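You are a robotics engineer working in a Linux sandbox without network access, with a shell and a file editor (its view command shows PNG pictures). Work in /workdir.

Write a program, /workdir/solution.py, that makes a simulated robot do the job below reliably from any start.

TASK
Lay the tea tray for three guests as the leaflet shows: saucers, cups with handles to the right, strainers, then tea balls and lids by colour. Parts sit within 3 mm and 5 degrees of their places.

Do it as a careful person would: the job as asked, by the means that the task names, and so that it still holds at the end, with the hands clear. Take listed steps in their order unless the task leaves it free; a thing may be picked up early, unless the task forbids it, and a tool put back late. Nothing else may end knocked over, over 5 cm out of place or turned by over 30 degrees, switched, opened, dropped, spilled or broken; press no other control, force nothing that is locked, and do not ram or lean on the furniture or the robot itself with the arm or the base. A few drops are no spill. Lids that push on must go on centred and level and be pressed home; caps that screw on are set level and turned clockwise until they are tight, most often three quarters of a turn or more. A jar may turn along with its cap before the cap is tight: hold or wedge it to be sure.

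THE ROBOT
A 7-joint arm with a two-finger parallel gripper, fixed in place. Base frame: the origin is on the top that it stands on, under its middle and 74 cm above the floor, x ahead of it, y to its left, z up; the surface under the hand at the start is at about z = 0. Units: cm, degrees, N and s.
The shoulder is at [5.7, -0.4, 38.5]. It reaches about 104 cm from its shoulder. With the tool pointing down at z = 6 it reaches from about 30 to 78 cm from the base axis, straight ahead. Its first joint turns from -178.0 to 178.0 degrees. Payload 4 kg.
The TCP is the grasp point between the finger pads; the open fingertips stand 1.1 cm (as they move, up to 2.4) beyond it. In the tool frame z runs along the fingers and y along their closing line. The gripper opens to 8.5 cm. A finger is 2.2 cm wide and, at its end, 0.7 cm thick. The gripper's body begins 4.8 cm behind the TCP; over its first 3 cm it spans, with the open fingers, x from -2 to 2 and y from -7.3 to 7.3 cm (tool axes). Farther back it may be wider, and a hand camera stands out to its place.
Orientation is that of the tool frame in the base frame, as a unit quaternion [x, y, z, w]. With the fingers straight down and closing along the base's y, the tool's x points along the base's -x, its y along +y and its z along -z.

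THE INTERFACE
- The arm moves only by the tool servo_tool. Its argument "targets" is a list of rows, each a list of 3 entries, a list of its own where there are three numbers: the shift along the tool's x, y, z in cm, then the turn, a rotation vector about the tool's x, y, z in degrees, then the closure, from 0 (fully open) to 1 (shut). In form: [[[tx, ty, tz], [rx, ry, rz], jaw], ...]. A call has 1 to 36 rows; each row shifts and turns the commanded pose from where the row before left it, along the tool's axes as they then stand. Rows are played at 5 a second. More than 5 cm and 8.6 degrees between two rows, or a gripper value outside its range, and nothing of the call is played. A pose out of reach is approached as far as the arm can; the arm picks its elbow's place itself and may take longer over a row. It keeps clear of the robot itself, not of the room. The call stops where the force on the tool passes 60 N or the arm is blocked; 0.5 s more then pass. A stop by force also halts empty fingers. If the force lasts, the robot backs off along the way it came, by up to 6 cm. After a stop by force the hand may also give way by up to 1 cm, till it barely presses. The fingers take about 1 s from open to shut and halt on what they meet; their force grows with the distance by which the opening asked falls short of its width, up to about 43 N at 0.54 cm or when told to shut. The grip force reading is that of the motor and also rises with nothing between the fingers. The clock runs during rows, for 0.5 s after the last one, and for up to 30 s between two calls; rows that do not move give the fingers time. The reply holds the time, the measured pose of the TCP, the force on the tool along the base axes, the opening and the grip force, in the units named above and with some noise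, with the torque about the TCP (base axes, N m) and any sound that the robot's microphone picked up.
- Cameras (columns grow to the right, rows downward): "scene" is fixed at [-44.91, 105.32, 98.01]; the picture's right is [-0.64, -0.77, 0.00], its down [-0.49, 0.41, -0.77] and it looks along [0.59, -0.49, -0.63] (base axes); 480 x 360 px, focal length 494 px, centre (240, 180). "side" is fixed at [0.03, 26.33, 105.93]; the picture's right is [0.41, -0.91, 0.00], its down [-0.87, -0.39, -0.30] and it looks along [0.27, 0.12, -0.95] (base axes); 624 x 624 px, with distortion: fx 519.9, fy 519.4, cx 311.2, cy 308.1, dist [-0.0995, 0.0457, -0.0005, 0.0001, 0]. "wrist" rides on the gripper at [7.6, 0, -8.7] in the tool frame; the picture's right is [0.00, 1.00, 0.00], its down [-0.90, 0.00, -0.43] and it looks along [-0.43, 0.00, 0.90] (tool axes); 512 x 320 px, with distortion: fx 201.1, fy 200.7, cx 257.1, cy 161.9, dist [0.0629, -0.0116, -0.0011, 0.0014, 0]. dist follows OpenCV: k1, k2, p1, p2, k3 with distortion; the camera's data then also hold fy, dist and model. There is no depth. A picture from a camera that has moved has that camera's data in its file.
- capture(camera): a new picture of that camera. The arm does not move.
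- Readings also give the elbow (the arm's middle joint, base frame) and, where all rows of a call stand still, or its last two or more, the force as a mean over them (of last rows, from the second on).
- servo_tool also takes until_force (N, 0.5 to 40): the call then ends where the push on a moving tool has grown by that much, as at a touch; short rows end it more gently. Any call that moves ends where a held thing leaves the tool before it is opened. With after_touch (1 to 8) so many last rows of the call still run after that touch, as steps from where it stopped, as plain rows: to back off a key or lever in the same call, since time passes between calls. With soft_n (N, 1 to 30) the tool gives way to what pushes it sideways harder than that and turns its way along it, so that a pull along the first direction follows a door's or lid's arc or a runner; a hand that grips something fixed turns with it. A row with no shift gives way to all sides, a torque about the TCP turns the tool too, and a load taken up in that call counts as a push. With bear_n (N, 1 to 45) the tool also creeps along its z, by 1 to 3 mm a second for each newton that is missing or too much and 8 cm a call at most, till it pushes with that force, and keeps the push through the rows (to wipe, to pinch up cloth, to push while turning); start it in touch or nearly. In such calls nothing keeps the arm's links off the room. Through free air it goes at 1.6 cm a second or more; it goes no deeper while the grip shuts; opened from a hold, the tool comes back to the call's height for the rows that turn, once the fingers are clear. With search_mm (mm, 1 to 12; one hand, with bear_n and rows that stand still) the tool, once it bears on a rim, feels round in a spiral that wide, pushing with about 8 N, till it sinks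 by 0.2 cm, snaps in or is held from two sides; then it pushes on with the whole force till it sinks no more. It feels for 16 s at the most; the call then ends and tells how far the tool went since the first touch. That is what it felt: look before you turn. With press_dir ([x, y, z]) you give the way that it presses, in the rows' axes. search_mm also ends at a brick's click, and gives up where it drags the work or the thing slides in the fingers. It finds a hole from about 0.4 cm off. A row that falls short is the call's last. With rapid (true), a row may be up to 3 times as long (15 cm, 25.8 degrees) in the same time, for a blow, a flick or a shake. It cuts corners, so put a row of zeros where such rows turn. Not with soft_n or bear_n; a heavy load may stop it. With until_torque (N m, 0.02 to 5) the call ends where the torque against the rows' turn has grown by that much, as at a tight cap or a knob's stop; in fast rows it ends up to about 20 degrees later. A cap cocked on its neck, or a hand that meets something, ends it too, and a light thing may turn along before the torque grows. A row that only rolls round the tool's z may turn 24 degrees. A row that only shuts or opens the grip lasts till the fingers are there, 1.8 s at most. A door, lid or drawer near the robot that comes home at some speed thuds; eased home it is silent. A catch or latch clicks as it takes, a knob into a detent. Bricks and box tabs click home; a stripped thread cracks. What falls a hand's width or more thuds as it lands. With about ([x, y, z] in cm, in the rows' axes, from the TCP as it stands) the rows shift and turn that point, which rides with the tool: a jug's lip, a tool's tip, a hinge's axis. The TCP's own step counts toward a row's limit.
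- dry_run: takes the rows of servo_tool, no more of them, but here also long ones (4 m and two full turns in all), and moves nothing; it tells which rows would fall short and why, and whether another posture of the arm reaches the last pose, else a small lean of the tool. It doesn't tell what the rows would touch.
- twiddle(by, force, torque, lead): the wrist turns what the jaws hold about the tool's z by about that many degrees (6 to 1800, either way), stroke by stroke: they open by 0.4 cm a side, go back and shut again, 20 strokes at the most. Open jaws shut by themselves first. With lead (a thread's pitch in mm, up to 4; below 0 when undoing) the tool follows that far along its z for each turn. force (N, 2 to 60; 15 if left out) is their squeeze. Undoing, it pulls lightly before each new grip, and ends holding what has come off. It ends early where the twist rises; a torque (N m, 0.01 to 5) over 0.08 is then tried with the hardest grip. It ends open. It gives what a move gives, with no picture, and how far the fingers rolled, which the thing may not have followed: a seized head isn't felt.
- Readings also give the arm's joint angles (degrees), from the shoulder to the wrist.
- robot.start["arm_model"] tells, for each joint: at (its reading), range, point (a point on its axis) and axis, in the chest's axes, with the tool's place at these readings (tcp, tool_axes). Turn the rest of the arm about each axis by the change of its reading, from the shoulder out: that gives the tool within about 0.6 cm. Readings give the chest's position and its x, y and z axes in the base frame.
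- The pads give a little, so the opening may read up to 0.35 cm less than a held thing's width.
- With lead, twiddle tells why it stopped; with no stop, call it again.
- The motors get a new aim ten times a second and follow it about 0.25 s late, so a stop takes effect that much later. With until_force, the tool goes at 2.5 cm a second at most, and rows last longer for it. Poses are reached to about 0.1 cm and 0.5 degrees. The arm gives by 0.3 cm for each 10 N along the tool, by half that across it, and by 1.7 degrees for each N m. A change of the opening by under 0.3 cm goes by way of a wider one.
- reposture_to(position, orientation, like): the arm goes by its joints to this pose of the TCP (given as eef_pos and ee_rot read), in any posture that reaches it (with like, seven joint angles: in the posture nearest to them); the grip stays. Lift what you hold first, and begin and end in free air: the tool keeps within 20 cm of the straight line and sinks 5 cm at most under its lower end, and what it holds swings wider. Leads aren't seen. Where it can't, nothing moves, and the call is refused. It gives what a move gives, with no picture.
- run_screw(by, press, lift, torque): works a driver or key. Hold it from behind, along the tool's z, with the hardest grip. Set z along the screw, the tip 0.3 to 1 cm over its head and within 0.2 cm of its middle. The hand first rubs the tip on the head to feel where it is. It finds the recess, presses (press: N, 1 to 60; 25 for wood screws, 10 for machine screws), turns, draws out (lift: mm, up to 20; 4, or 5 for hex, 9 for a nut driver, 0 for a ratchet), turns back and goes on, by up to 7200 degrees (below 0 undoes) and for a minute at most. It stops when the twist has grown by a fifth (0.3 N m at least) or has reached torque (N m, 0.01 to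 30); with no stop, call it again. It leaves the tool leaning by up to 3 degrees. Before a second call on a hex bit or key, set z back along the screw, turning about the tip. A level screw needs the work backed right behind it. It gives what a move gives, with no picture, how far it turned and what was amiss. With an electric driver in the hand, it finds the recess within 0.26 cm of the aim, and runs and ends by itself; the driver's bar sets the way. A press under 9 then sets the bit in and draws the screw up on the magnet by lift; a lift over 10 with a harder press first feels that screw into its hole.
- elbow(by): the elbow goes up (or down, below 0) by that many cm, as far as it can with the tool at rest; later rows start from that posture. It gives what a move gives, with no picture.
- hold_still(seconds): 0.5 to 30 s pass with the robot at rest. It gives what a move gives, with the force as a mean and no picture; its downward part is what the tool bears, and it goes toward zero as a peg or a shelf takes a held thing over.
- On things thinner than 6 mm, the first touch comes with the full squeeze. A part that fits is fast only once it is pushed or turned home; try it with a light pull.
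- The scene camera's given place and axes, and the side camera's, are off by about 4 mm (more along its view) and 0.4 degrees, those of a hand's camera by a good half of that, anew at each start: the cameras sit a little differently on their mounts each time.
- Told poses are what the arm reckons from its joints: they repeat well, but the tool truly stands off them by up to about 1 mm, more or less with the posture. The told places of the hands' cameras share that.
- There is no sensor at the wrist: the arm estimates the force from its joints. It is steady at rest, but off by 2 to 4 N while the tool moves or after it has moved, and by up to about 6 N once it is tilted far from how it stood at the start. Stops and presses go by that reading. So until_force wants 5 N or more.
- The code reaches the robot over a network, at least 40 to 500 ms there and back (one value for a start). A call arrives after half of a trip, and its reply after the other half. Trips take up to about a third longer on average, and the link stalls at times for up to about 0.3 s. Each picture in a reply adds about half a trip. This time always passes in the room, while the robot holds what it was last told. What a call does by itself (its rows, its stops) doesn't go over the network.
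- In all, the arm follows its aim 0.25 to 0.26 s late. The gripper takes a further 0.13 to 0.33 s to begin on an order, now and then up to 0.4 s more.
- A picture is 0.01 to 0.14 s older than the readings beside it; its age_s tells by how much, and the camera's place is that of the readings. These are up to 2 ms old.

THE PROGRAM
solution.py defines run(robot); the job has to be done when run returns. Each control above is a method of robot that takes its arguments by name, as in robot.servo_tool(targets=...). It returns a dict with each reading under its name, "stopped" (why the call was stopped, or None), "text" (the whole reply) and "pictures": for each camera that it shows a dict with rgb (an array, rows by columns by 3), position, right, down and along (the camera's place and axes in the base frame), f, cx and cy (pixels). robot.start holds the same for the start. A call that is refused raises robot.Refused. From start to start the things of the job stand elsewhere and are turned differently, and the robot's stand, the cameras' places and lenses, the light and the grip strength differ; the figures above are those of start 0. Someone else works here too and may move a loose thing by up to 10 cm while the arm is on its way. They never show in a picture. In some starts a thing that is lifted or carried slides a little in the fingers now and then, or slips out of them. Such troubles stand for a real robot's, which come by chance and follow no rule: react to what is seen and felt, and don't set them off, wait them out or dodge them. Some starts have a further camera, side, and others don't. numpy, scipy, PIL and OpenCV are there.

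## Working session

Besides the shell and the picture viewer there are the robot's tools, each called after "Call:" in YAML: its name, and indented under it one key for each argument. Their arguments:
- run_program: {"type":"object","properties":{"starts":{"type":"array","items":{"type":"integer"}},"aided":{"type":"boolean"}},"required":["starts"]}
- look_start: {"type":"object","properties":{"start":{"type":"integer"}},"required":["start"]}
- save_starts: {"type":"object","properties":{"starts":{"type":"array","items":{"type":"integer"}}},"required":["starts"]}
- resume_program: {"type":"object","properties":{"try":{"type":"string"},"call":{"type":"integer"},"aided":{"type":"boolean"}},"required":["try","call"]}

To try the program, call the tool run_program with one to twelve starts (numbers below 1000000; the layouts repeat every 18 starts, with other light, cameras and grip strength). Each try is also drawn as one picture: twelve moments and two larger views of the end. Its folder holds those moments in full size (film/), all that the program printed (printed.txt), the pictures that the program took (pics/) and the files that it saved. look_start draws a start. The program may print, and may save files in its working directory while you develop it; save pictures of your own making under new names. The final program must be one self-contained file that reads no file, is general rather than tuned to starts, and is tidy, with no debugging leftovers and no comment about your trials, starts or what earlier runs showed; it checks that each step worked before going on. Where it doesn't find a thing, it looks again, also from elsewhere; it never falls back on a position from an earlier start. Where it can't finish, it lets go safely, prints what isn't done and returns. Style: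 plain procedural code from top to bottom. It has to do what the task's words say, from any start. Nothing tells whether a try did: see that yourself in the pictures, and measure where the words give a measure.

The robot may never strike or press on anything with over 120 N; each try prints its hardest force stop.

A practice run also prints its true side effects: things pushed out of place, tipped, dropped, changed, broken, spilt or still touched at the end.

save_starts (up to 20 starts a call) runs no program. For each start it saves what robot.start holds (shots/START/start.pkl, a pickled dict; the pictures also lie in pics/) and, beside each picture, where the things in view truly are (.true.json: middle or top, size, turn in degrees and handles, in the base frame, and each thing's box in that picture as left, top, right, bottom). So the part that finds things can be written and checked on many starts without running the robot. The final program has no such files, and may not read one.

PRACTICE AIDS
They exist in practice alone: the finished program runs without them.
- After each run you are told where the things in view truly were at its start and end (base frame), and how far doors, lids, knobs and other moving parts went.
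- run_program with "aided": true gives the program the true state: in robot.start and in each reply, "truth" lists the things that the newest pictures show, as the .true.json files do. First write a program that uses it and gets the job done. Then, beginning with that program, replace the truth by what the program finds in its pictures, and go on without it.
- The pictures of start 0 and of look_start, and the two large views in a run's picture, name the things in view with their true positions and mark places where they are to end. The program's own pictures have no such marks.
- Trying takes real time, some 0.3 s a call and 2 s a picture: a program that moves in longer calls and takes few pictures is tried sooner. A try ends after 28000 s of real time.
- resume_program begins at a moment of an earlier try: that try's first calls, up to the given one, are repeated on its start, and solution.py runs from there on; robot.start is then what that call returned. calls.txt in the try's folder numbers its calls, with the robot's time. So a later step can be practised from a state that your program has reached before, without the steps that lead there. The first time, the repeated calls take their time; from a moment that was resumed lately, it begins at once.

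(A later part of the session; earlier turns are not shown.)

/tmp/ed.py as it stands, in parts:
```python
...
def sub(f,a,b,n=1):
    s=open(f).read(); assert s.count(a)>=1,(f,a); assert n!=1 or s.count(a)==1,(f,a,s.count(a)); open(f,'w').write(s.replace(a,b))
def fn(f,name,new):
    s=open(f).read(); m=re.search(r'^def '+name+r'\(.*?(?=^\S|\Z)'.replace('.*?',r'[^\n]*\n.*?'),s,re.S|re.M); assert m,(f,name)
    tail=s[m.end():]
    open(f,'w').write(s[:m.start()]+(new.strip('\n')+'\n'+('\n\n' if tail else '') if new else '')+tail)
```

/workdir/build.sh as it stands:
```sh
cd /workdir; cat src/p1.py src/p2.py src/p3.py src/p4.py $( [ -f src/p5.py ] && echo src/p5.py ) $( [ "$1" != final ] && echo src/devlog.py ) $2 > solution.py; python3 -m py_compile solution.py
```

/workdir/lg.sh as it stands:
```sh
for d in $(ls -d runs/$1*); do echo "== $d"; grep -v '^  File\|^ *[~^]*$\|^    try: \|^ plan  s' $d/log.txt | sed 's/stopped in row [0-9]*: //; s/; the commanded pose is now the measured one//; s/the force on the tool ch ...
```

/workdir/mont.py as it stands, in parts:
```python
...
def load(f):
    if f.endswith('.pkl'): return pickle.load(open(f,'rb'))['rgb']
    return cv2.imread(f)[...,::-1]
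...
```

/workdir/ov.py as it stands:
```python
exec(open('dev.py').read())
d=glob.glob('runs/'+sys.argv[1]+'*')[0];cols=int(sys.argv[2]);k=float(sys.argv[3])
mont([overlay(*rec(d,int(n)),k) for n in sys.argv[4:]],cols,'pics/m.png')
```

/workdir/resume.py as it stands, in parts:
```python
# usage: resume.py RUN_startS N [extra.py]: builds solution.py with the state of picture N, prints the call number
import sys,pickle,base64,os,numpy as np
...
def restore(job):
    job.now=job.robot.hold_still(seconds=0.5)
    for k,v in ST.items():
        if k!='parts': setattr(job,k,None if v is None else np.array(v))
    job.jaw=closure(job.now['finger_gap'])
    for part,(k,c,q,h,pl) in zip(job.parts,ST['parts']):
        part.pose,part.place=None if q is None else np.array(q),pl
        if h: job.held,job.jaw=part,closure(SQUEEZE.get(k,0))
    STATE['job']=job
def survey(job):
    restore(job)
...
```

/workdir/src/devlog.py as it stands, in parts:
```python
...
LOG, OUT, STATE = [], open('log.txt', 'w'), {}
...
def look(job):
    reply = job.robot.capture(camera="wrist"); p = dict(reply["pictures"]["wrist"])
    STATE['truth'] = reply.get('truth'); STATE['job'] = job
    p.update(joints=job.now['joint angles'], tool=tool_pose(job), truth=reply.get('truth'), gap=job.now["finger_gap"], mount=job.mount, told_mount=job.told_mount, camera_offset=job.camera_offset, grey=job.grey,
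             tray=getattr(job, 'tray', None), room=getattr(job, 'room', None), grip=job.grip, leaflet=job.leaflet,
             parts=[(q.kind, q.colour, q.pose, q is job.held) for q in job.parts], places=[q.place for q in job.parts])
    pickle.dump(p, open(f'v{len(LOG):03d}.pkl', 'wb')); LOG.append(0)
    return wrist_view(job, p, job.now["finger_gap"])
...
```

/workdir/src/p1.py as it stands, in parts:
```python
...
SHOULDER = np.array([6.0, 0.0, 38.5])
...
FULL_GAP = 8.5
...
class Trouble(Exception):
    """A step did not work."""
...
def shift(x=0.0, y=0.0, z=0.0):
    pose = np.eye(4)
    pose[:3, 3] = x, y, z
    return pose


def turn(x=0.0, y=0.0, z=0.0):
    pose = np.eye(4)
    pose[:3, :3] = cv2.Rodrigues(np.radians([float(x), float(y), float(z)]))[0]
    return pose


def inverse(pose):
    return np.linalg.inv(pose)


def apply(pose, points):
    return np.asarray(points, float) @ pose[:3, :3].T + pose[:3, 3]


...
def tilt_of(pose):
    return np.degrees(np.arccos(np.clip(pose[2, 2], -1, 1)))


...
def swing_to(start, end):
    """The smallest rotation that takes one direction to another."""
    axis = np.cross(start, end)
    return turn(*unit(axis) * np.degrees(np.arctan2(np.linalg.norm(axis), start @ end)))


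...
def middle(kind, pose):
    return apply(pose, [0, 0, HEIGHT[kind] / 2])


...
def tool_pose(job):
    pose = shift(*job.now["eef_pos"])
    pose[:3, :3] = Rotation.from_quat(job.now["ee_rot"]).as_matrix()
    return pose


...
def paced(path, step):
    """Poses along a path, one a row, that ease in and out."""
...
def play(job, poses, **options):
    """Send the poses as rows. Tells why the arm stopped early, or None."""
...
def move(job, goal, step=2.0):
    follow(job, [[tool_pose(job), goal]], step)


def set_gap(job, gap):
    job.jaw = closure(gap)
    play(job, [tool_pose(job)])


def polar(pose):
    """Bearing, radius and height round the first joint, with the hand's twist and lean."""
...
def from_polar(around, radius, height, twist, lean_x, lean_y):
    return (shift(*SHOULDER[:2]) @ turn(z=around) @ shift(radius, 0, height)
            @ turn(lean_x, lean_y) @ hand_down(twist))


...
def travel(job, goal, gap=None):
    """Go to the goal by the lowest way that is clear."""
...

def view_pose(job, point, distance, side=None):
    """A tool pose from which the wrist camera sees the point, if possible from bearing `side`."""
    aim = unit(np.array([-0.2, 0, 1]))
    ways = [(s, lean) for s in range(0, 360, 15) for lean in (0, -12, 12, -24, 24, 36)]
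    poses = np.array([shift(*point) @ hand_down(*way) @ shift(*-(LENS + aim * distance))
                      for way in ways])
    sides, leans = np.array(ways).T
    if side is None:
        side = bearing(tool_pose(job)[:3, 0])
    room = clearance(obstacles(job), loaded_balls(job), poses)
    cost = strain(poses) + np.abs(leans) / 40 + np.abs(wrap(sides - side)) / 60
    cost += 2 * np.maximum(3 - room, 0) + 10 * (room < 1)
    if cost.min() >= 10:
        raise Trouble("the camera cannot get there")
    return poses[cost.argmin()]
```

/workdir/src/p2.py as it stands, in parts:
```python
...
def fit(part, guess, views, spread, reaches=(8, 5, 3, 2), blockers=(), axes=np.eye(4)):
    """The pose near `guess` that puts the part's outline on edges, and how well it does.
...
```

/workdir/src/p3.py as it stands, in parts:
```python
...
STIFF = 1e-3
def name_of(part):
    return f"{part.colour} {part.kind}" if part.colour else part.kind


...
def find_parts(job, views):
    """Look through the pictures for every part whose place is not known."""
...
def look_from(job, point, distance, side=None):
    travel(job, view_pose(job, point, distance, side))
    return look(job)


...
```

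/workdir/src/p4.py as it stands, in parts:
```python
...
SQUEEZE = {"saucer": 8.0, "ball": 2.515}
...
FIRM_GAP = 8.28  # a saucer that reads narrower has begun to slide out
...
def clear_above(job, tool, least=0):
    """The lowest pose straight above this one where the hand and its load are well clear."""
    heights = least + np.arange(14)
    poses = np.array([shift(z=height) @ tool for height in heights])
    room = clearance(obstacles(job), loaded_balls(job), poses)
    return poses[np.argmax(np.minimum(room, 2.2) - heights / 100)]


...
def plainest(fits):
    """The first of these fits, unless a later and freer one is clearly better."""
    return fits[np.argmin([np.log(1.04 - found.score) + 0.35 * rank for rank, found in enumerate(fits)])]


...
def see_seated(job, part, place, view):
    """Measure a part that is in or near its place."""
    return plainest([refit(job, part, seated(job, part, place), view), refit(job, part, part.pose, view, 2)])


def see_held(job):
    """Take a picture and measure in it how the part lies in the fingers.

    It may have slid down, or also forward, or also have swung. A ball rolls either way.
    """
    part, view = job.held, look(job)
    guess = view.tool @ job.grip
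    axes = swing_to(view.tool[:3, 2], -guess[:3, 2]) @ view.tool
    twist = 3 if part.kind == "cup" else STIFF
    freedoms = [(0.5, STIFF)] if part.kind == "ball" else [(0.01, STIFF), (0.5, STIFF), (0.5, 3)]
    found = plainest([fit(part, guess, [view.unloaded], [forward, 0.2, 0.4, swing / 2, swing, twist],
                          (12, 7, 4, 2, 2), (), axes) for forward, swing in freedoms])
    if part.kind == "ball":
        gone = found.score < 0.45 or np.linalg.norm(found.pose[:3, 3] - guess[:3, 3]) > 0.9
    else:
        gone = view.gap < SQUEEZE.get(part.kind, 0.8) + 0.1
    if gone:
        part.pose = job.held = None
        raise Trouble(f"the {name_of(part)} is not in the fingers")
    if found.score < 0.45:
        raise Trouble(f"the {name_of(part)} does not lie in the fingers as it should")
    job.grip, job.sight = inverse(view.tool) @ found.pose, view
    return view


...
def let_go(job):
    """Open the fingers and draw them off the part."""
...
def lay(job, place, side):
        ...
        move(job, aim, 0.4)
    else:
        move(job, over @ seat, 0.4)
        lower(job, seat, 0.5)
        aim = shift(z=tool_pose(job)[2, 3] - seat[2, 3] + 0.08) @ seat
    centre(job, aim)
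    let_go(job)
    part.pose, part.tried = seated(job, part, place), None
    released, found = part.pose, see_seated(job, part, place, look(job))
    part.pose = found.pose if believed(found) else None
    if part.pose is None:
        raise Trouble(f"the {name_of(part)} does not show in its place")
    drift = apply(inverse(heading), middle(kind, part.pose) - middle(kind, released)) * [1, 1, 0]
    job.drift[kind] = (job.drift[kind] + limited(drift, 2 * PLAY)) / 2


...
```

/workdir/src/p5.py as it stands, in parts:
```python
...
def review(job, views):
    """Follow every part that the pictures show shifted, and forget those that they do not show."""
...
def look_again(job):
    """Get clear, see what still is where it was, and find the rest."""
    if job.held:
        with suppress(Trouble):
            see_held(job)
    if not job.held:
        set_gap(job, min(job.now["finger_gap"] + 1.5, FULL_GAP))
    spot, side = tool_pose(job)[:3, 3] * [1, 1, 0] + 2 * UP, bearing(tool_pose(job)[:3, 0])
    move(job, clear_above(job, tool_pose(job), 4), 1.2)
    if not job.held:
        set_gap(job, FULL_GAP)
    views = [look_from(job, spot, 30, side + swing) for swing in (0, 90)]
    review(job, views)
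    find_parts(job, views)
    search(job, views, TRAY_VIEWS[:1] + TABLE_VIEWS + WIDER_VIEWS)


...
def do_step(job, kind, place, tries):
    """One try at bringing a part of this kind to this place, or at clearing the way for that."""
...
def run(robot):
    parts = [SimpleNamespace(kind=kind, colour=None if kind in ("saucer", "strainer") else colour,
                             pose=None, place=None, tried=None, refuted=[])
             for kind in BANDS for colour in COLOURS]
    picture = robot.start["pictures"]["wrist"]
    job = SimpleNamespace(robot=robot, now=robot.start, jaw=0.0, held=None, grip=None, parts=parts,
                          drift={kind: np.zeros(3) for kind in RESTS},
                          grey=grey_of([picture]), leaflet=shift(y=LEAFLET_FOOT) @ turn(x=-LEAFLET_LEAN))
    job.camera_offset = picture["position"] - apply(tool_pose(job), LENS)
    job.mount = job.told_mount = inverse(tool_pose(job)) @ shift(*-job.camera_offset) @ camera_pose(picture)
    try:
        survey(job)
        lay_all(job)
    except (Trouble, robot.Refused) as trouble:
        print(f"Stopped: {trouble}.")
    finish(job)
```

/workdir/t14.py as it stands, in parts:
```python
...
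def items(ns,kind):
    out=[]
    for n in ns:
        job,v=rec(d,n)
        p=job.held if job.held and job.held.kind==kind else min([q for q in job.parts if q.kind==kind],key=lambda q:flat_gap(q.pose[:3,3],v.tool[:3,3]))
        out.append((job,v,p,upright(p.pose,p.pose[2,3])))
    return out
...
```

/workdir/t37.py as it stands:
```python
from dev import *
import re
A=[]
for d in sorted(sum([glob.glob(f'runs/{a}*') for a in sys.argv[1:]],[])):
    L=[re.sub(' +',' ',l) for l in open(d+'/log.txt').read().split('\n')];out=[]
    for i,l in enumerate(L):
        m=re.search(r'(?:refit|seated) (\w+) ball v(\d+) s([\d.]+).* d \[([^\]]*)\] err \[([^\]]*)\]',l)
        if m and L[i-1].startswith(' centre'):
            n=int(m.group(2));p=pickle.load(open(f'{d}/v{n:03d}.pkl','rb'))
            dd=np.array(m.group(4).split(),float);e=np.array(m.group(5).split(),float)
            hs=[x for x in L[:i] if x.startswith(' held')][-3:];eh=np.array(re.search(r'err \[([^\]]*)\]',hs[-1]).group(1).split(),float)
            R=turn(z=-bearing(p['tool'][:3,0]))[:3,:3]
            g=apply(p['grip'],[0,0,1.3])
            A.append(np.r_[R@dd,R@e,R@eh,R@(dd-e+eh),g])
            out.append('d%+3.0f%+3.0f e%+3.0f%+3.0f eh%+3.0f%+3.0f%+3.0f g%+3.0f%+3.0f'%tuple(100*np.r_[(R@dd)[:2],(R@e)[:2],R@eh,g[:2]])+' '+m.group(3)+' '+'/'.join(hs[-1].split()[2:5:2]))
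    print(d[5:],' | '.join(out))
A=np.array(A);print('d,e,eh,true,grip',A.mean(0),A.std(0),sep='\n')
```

```bash
cd /workdir && for s in 43 37 39 45 36; do sh lg.sh 032_start$s | grep -B2 -A3 "!!" | grep -v "found \[\]\|^--\|INPLACE\|HOVER" | cut -c1-170; echo; done; python3 t37.py 032 | tail -3
```

```text
 centre [-0.03 -0.02 -0.03] 1 
 seated green cup v37 s0.88/1.00 d [-0.11 0. 0.01] err [-0.16 -0.07 0.05] tilt 0.0/0 yaw -0.6
 !! OFF green cup [-0. -0.15] tilt 0.0 yaw -1.7
 seated green cup v38 s0.86/1.00 d [ 0.04 0.01 -0. ] err [-0.11 -0.07 0.05] tilt 0.0/0 yaw -0.1
 centre [-0.02 -0. -0.02] 0 
 seated green ball v68 s0.54/1.00 d [0.1 0.22 0. ] err [0.05 0.25 0. ] tilt 0.0/1
!! lay: the green ball does not show in its place
 review lost ['green ball'] v70 
 found [('green ball', [37.4, 29.6, 6.1], 'err [-0.12 0.14 -0.21] tilt 0.0/1')] v70
 seated green ball v71 s0.76/1.00 d [ 0.02 -0.12 0.21] err [-0.1 0.02 -0. ] tilt 0.0/1

 refit saucer v13 s1.00/1.00 d [ 0.05 -0.01 0.03] err [ 0.03 -0.01 0.03] tilt 0.0/0
!! see_held: the saucer is not in the fingers
 review lost [' saucer'] v16 
 found [(' saucer', [33.5, 66.8, 0.9], 'err [ 0. -0.02 0. ] tilt 0.0/0')] v16
 centre [ 0.04 -0.03 0.09] 8 
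 seated yellow ball v61 s0.52/0.97 d [-0. 0.02 0. ] err [ 0.04 0.04 -0.01] tilt 0.0/0
!! lay: the yellow ball does not show in its place
 review lost ['yellow ball'] v63 
 found [('yellow ball', [37.6, 50.4, 6.3], 'err [ 0.03 -0.02 0.05] tilt 0.0/0')] v63
 seated yellow ball v64 s0.88/1.00 d [ 0.03 -0.01 -0.06] err [ 0.06 -0.04 -0.01] tilt 0.0/0

 refit saucer v13 s0.99/1.00 d [ 0.06 -0.03 0.07] err [ 0.06 -0.04 0.07] tilt 0.0/0
 held v14 0.39 0.99 0.99 d [0.33 0.03 0.12] [0. 0. 0.] err [ 0.05 -0.05 0.03] tilt 0.2/0 gap 8.25 9.9
!! take: the grip on the saucer is not firm
 review lost [] v16 
 refit green lid v82 s0.99/1.00 d [ 0.09 -0.01 0.02] err [ 0.06 -0.01 0.02] tilt 0.0/0
 held v83 0.97 0.97 0.98 d [0. 0.03 0.06] [0. 0. 0.] err [ 0.01 -0.04 -0.03] tilt 0.8/1 gap 1.56 29.9
!! travel: the held thing left the tool
 review lost ['green lid'] v85 
 found [('green lid', [17.2, 42.6, 0.9], 'err [-0.02 -0.01 0. ] tilt 0.0/0')] v85

 refit red cup v31 s0.93/1.00 d [-0.03 0. -0. ] err [-0.07 0.06 -0. ] tilt 0.0/0 yaw -0.3
 held v32 0.89 0.89 0.89 d [-0. 0.03 -0.05] [-0. 0. 0.2] err [-0.05 -0.01 0.03] tilt 0.5/0 yaw -0.6 gap 5.97 39.0
!! travel: the held thing left the tool
 review lost ['red cup'] v34 sa0.58/2.0
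 found [('red cup', [38.5, 29.7, 2.2], 'err [-0.49 0.13 -0.72] tilt 6.9/18 yaw 8.6')] v35
 refit green cup v41 s0.92/1.00 d [-0.06 0.01 0. ] err [ 0.01 -0.04 0. ] tilt 0.0/0 yaw 0.6
!! see_held: the green cup does not lie in the fingers as it should
!! see_held: the green cup does not lie in the fingers as it should
!! look_again: the held thing left the tool
 review lost ['green cup'] v45 
 found [('green cup', [47.3, 3.4, 0.9], 'err [-0.03 -0.02 0. ] tilt 0.0/0 yaw -0.1')] v45
 refit strainer v51 s0.89/1.00 d [0.01 0.02 0.07] err [-0. 0.03 0.02] tilt 0.0/0
 held v52 0.85 0.85 0.90 d [0. 0.01 0.01] [-0. -0. 0.] err [ 0.02 -0. 0.03] tilt 0.7/1 gap 5.71 38.7
!! take: the held thing left the tool
 review lost [' strainer'] v54 
 found [(' strainer', [22.9, 23.2, 0.9], 'err [-0.08 -0.01 -0.05] tilt 0.0/0')] v54

 centre [ 0.03 0.01 -0.08] 0 touch; the commanded pose now lies on the row's line, as far along as the tool got
 seated yellow lid v72 s0.81/1.00 d [0.07 0.1 0.08] err [0.19 0.13 0.12] tilt 3.2/0
 !! OFF yellow lid [-0.19 0.15] tilt 3.2 
 seated yellow lid v73 s0.92/1.00 d [-0.05 -0.1 -0.09] err [ 0.09 -0.05 0.03] tilt 0.0/0
 centre [-0. -0.03 0. ] 1 
 seated green lid v83 s0.86/1.00 d [-0.05 -0.01 0. ] err [0.06 0.04 0.06] tilt 0.0/0
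 !! OFF green lid [ 0.1 -0.13] tilt 0.0 
 seated green lid v84 s0.89/1.00 d [-0.03 -0.04 -0.02] err [0.03 0. 0.05] tilt 0.0/0
 !! OFF green lid [ 0.14 -0.17] tilt 0.0 
 refit green lid v85 s0.86/1.00 d [0.02 0.06 0.01] err [0.05 0.06 0.06] tilt 0.0/0
 held v86 0.92 0.95 0.96 d [-0. 0.03 -0.09] [0. 0. 0.] err [0.1 0.03 0.09] tilt 0.4/0 gap 1.56 25.2

d,e,eh,true,grip
[ 0.08  0.06  0.    0.1   0.03 -0.02  0.02 -0.02  0.12  0.    0.01  0.13  0.07  0.03  1.84]
[0.13 0.04 0.   0.13 0.06 0.01 0.04 0.06 0.05 0.06 0.05 0.05 0.06 0.01 0.08]
```

```bash
cd /workdir && python3 ov.py 032_start45 2 1.3 41 42 43 44; python3 - <<'E'
import pickle
for n in (41,42,43,44):
    p=pickle.load(open(f'/workdir/runs/032_start45/v{n:03d}.pkl','rb'))
    print(n,p['gap'],p['tool'][:3,3].round(1),[(t['centre'],t['tilt'],t['yaw']) for t in p['truth'] if t['name']=='green tea cup'])
E
```

```text
41 7.68 [47.   3.  13.2] [([46.0, 2.4, 4.5], 0, -147.0)]
42 5.97 [47.   3.1  8.5] [([46.4, 2.5, 4.6], 2, -142.0)]
43 5.97 [47.   3.1  8.5] [([46.4, 2.5, 4.6], 2, -142.0)]
44 8.47 [49.4  4.5 22.6] [([46.4, 2.6, 4.5], 0, -141.0)]
```

View /workdir/pics/m.png

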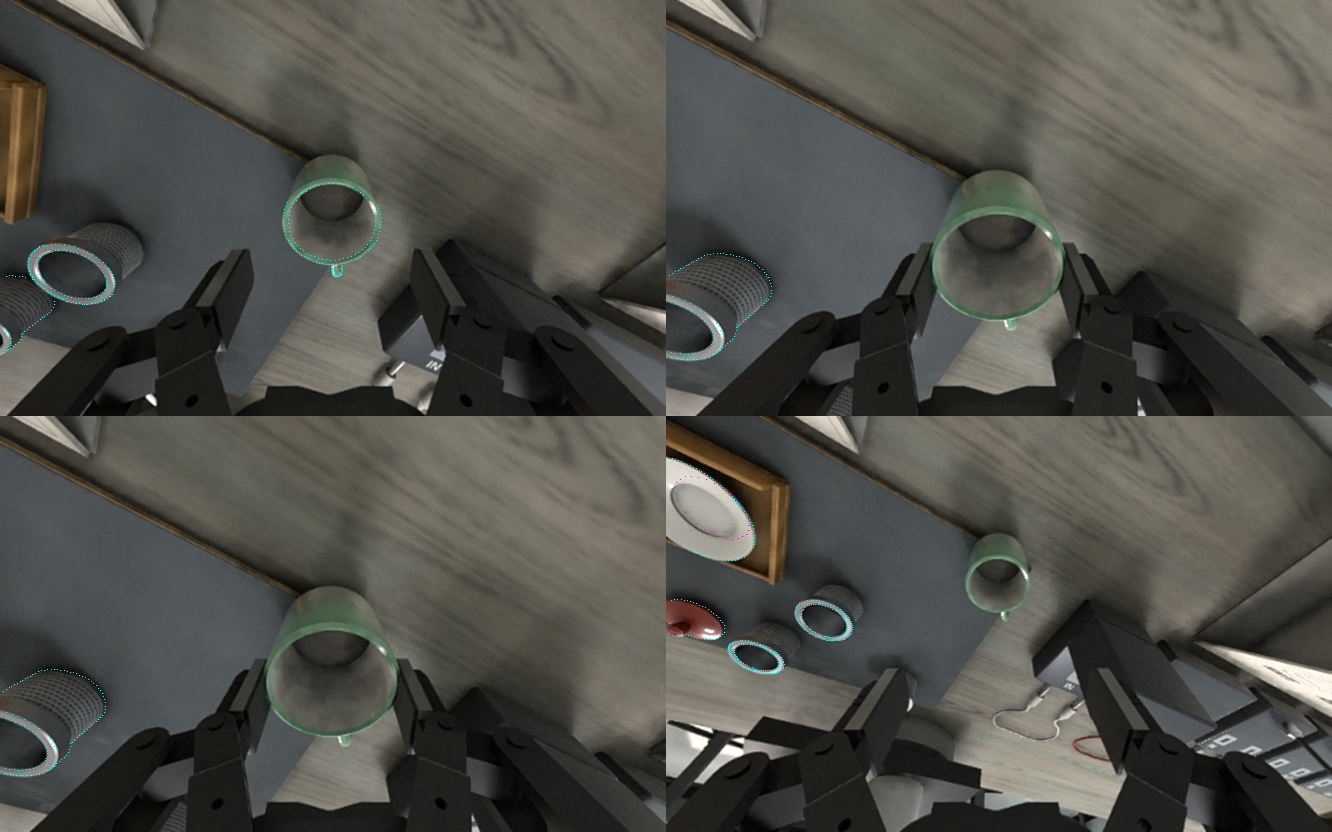

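```bash
cd /workdir && python3 - <<'E'
import pickle,glob
for f in sorted(glob.glob('/workdir/shots/*/start.pkl'))[:20:2]:
    s=pickle.load(open(f,'rb'));print(f.split('/')[-2],s['eef_pos'],s['joint angles'])
E
cat > /tmp/e3.py <<'E'
exec(open('/tmp/ed.py').read())
fn('src/p4.py','see_held','''def fit_held(job, view, slid):
    """The held part may have slid down, or also forward, or also have swung. A ball rolls either way."""
    part, guess = job.held, view.tool @ shift(z=slid) @ job.grip
    axes = swing_to(view.tool[:3, 2], -guess[:3, 2]) @ view.tool
    twist = 3 if part.kind == "cup" else STIFF
    freedoms = [(0.5, STIFF)] if part.kind == "ball" else [(0.01, STIFF), (0.5, STIFF), (0.5, 3)]
    return plainest([fit(part, guess, [view.unloaded], [forward, 0.2, 0.4, swing / 2, swing, twist],
                         (12, 7, 4, 2, 2), (), axes) for forward, swing in freedoms])


def see_held(job):
    """Take a picture and measure in it how the part lies in the fingers."""
    part, view = job.held, look(job)
    found = fit_held(job, view, 0)
    if found.score < 0.65:
        found = max([found, fit_held(job, view, 0.7), fit_held(job, view, 1.4)], key=lambda found: found.score)
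    grip = inverse(view.tool) @ found.pose
    if part.kind == "ball":
        gone = found.score < 0.45 or np.linalg.norm(grip[:3, 3] - job.grip[:3, 3]) > 0.9
    else:
        gone = view.gap < SQUEEZE.get(part.kind, 0.8) + 0.1
    if gone:
        part.pose = job.held = None
        raise Trouble(f"the {name_of(part)} is not in the fingers")
    if found.score < 0.45:
        raise Trouble(f"the {name_of(part)} does not lie in the fingers as it should")
    job.grip, job.sight = grip, view
    return view


def holds_firm(job):
    """Whether the part that has just been lifted has stayed where it was gripped."""
    kind, before = job.held.kind, job.grip
    try:
        see_held(job)
    except Trouble:
        return False
    if kind == "saucer" and (job.now["finger_gap"] < FIRM_GAP or tilt_of(job.grip @ inverse(before)) > 5):
        return False
    return middle(kind, job.grip)[2] - middle(kind, before)[2] < 0.6
''')
sub('src/p4.py','''    see_held(job)
    if part.kind == "saucer" and (job.now["finger_gap"] < FIRM_GAP or tilt_of(job.grip @ inverse(grip)) > 5):
        play(job, paced([tool_pose(job), way[3]], 0.3), until_force=6)
        job.held, job.grip = part, grip
        let_go(job)
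        raise Trouble("the grip on the saucer is not firm")
''','''    if not holds_firm(job):
        if job.held:
            play(job, paced([tool_pose(job), way[3]], 0.3), until_force=6)
            job.held, job.grip = part, grip
            let_go(job)
        raise Trouble(f"the grip on the {name_of(part)} has not held")
''')
sub('src/p4.py','''    released, found = part.pose, see_seated(job, part, place, look(job))
''','''    view = look_from(job, middle(kind, part.pose), 19) if kind == "ball" else look(job)
    released, found = part.pose, see_seated(job, part, place, view)
''')
sub('src/p1.py','''def view_pose(''','''def unwind(job):
    """If the arm has twisted itself, take it up and back to the posture that it started in."""
    angles, (around, _, _, twist, *_) = np.array(job.now["joint angles"]), polar(tool_pose(job))
    elbow = apply(turn(z=-around), job.now["elbow"] - SHOULDER)
    to_limits = np.abs(angles[:, None] - job.home["arm_model"]["range"])
    if angles[5] > 0 and abs(elbow[1]) < 22 and to_limits.min() > 3:
        return
    with suppress(Trouble):
        travel(job, from_polar(around, 38, 35, twist, 0, 0))
    if tool_pose(job)[2, 3] > 24:
        job.now = job.robot.reposture_to(position=job.home["eef_pos"], orientation=job.home["ee_rot"],
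                                         like=job.home["joint angles"])


def view_pose(''')
sub('src/p5.py','''    move(job, clear_above(job, tool_pose(job), 4), 1.2)
    if not job.held:
        set_gap(job, FULL_GAP)
    views = [look_from(job, spot, 30, side + swing) for swing in (0, 90)]
    review(job, views)
''','''    with suppress(Trouble):
        move(job, clear_above(job, tool_pose(job), 4), 1.2)
    if not job.held:
        set_gap(job, FULL_GAP)
    unwind(job)
    views = [look_from(job, spot, 30, side + swing) for swing in (0, 90)]
    find_parts(job, views)  # a part that has dropped may hide another
    review(job, views)
''')
sub('src/p5.py','robot=robot, now=robot.start, jaw=0.0, held=None, grip=None, parts=parts,\n                          drift=','robot=robot, home=robot.start, now=robot.start, jaw=0.0, held=None, grip=None,\n                          parts=parts, drift=')
sub('resume.py',"    STATE['job']=job\n","    STATE['job']=job; STATE['truth']=None; job.home=HOME\n    job.sight=look(job)\n")
sub('resume.py',"ST=%r\n","ST=%r\nHOME=%r\n")
sub('resume.py',"'''%st","'''%(st,{k:v for k,v in pickle.load(open('shots/0/start.pkl','rb')).items() if k in('arm_model','eef_pos','ee_rot','joint angles')})")
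E
python3 /tmp/e3.py; cat > /tmp/x.py <<'E'
def experiment(job):
    print(job.now['joint angles'])
    set_gap(job,8.5)
    look_again(job)
    print(job.now['joint angles'])
    job.parts[2].pose is not None and do_step(job,'cup',2,0)
    raise Trouble('end')
E
python3 resume.py 032_start56 36 /tmp/x.py;  sed -n '126,134p' runs/032_start56/calls.txt
```

```text
0 [36.78, 7.96, 34.1] [-40.5, 15.1, -66.1, 111.8, 15.6, 62.8, 147.9]
10 [43.7, 34.4, 25.16] [37.1, 35.9, -8.4, 86.3, 5.8, 58.2, 133.1]
12 [14.72, 43.62, 34.77] [75.6, 21.6, -4.2, 90.8, 1.7, 67.6, 99.8]
14 [27.07, 40.88, 26.1] [57.7, 29.4, -7.2, 96.1, 4.3, 54.8, 113.4]
16 [39.63, 29.88, 30.11] [34.5, 25.4, -10.1, 94.6, 4.9, 60.4, 133.9]
2 [47.54, -17.44, 26.9] [0.7, 29.8, 35.0, 98.7, -19.8, 57.8, -138.5]
4 [34.84, 14.06, 34.18] [-19.0, 11.3, -52.0, 111.4, 10.1, 61.9, 142.8]
6 [9.31, 53.49, 27.91] [87.9, 36.7, 2.6, 78.5, -1.7, 64.9, 94.9]
8 [44.55, -12.76, 32.8] [18.2, 22.4, 50.7, 101.5, -19.0, 65.1, -141.5]
call 132
126 248.6 s servo_tool
127 250.4 s servo_tool
128 251.6 s servo_tool
129 253.6 s servo_tool
130 254.3 s servo_tool
131 261.6 s servo_tool
132 261.7 s capture
133 264.8 s servo_tool
134 265.0 s capture
```

Call:
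resume_program:
  try: "032_start56"
  call: 132
  aided: true

```text
start 56: the program ran to its end; ended at 335 s after 35 calls; force stops 0; side effects: none; picture: runs/034_start56/film.png
truly, at the start (base frame, cm): bamboo tea tray middle [55.0, 1.6, 2.4], turned -135.0 degrees; saucer middle [82.6, 23.5, 1.9], turned -135.0 degrees; yellow tea cup middle [24.4, -19.5, 4.5], turned -3.0 degrees; tea strainer middle [36.7, -11.5, 3.2], turned -73.0 degrees; yellow tea ball middle [52.3, 32.7, 1.3], turned 67.0 degrees; yellow cup lid middle [47.9, 11.5, 2.6], turned -179.0 degrees; saucer middle [73.8, 32.3, 1.9], turned -135.0 degrees; red tea cup middle [41.4, -21.6, 4.5], turned 137.0 degrees; tea strainer middle [29.2, -2.3, 3.2], turned -135.0 degrees; red tea ball middle [62.3, 37.8, 2.2], turned 136.0 degrees; red cup lid middle [34.2, 7.9, 2.6], turned 82.0 degrees; saucer middle [73.4, 16.4, 1.9], turned -135.0 degrees; green tea cup middle [41.0, -36.7, 3.7], turned -133.0 degrees; tea strainer middle [21.8, -8.3, 3.2], turned -135.0 degrees; green tea ball middle [64.9, 24.9, 2.4], turned -135.0 degrees; green cup lid middle [53.7, 19.1, 2.6], turned 112.0 degrees
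truly, at the end (base frame, cm): bamboo tea tray middle [55.0, 1.6, 2.4], turned -135.0 degrees; saucer middle [47.6, -5.6, 2.5], turned 160.0 degrees; yellow tea cup middle [61.4, 8.2, 5.9], turned -135.0 degrees; tea strainer middle [36.7, -11.5, 3.2], turned -73.0 degrees; yellow tea ball middle [52.3, 32.7, 1.3], turned 67.0 degrees; yellow cup lid middle [47.9, 11.5, 2.6], turned -179.0 degrees; saucer middle [55.0, 1.7, 2.5], turned 157.0 degrees; red tea cup middle [54.1, 0.9, 5.9], turned -135.0 degrees; tea strainer middle [29.2, -2.3, 3.2], turned -135.0 degrees; red tea ball middle [62.3, 37.8, 2.2], turned 136.0 degrees; red cup lid middle [34.2, 7.9, 2.6], turned 82.0 degrees; saucer middle [62.3, 9.1, 2.5], turned 161.0 degrees; green tea cup middle [46.7, -6.5, 5.9], turned -135.0 degrees; tea strainer middle [21.8, -8.3, 3.2], turned -135.0 degrees; green tea ball middle [64.9, 24.9, 2.4], turned -135.0 degrees; green cup lid middle [53.7, 19.1, 2.6], turned 112.0 degrees
[-4.5, 82.6, 122.8, 129.4, 113.8, -117.4, -175.2]
[-51.7, 17.1, -9.0, 126.6, 4.7, 36.8, -5.7]
Stopped: end.
Not done: strainer for the yellow guest, strainer for the red guest, strainer for the green guest, ball for the yellow guest, ball for the red guest, ball for the green guest, lid for the yellow guest, lid for the red guest, lid for the green guest.
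```

```bash
cd /workdir && sh lg.sh 034 | cut -c1-170; cat runs/034*/calls.txt | sed -n '132,142p'
```

```text
== runs/034_start56
!! travel: the arm fell 10.0 cm short [ -4 76 126 126 120 -117 -175]
 review lost [] v2 
HOVER green cup [ 34.7 -21.4 1. ] polar [-37. 36. 7. -15. -0. -0.] t 300.6 [-52 17 -9 127 5 37 -6]
 refit green cup v3 s0.96/1.00 d [ 0.02 0.17 -0.02] err [0. 0.04 0.05] tilt 0.3/0 yaw 0.5
 held v4 0.89 0.89 0.89 d [ 0. 0.04 -0.01] [-0. -0. 0.1] err [-0. -0.02 0.05] tilt 0.3/0 yaw 0.4 gap 5.96 27.7
 held v5 0.91 0.91 0.92 d [-0. -0.01 0.02] [-0. 0. 0.2] err [ 0.03 0.06 -0. ] tilt 0.5/1 yaw -0.1 gap 5.96 27.6
 refit saucer v5 s0.99/1.00 d [0.03 0.01 0.02] err [-0. -0. 0.02] tilt 0.0/0
 INPLACE saucer [-0. -0.06] tilt 0.0 
 held v6 0.90 0.90 0.92 d [-0. 0. -0.01] [ 0. -0. -0.] err [-0.02 0.05 0.09] tilt 0.4/0 yaw -0.5 gap 5.96 27.4
 touch 0.00 [0.0, -0.7, -0.1] [ -8. 42. 9. -99. -0. 0.]
 centre [-0.01 0.03 -0.02] 3 
 seated green cup v7 s0.88/1.00 d [ 0.06 0.05 -0.02] err [ 0.08 0.06 -0.01] tilt 0.0/0 yaw -0.1
 INPLACE green cup [-0.09 -0.03] tilt 0.0 yaw -0.3
END laid 6 t 335.1 cpu 2
132 261.7 s capture
133 262.8 s hold_still
134 262.9 s capture
135 263.8 s servo_tool
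136 264.6 s servo_tool
137 265.9 s servo_tool
138 266.7 s servo_tool
139 268.2 s servo_tool
140 285.2 s reposture_to
141 293.2 s servo_tool
142 296.0 s servo_tool
```

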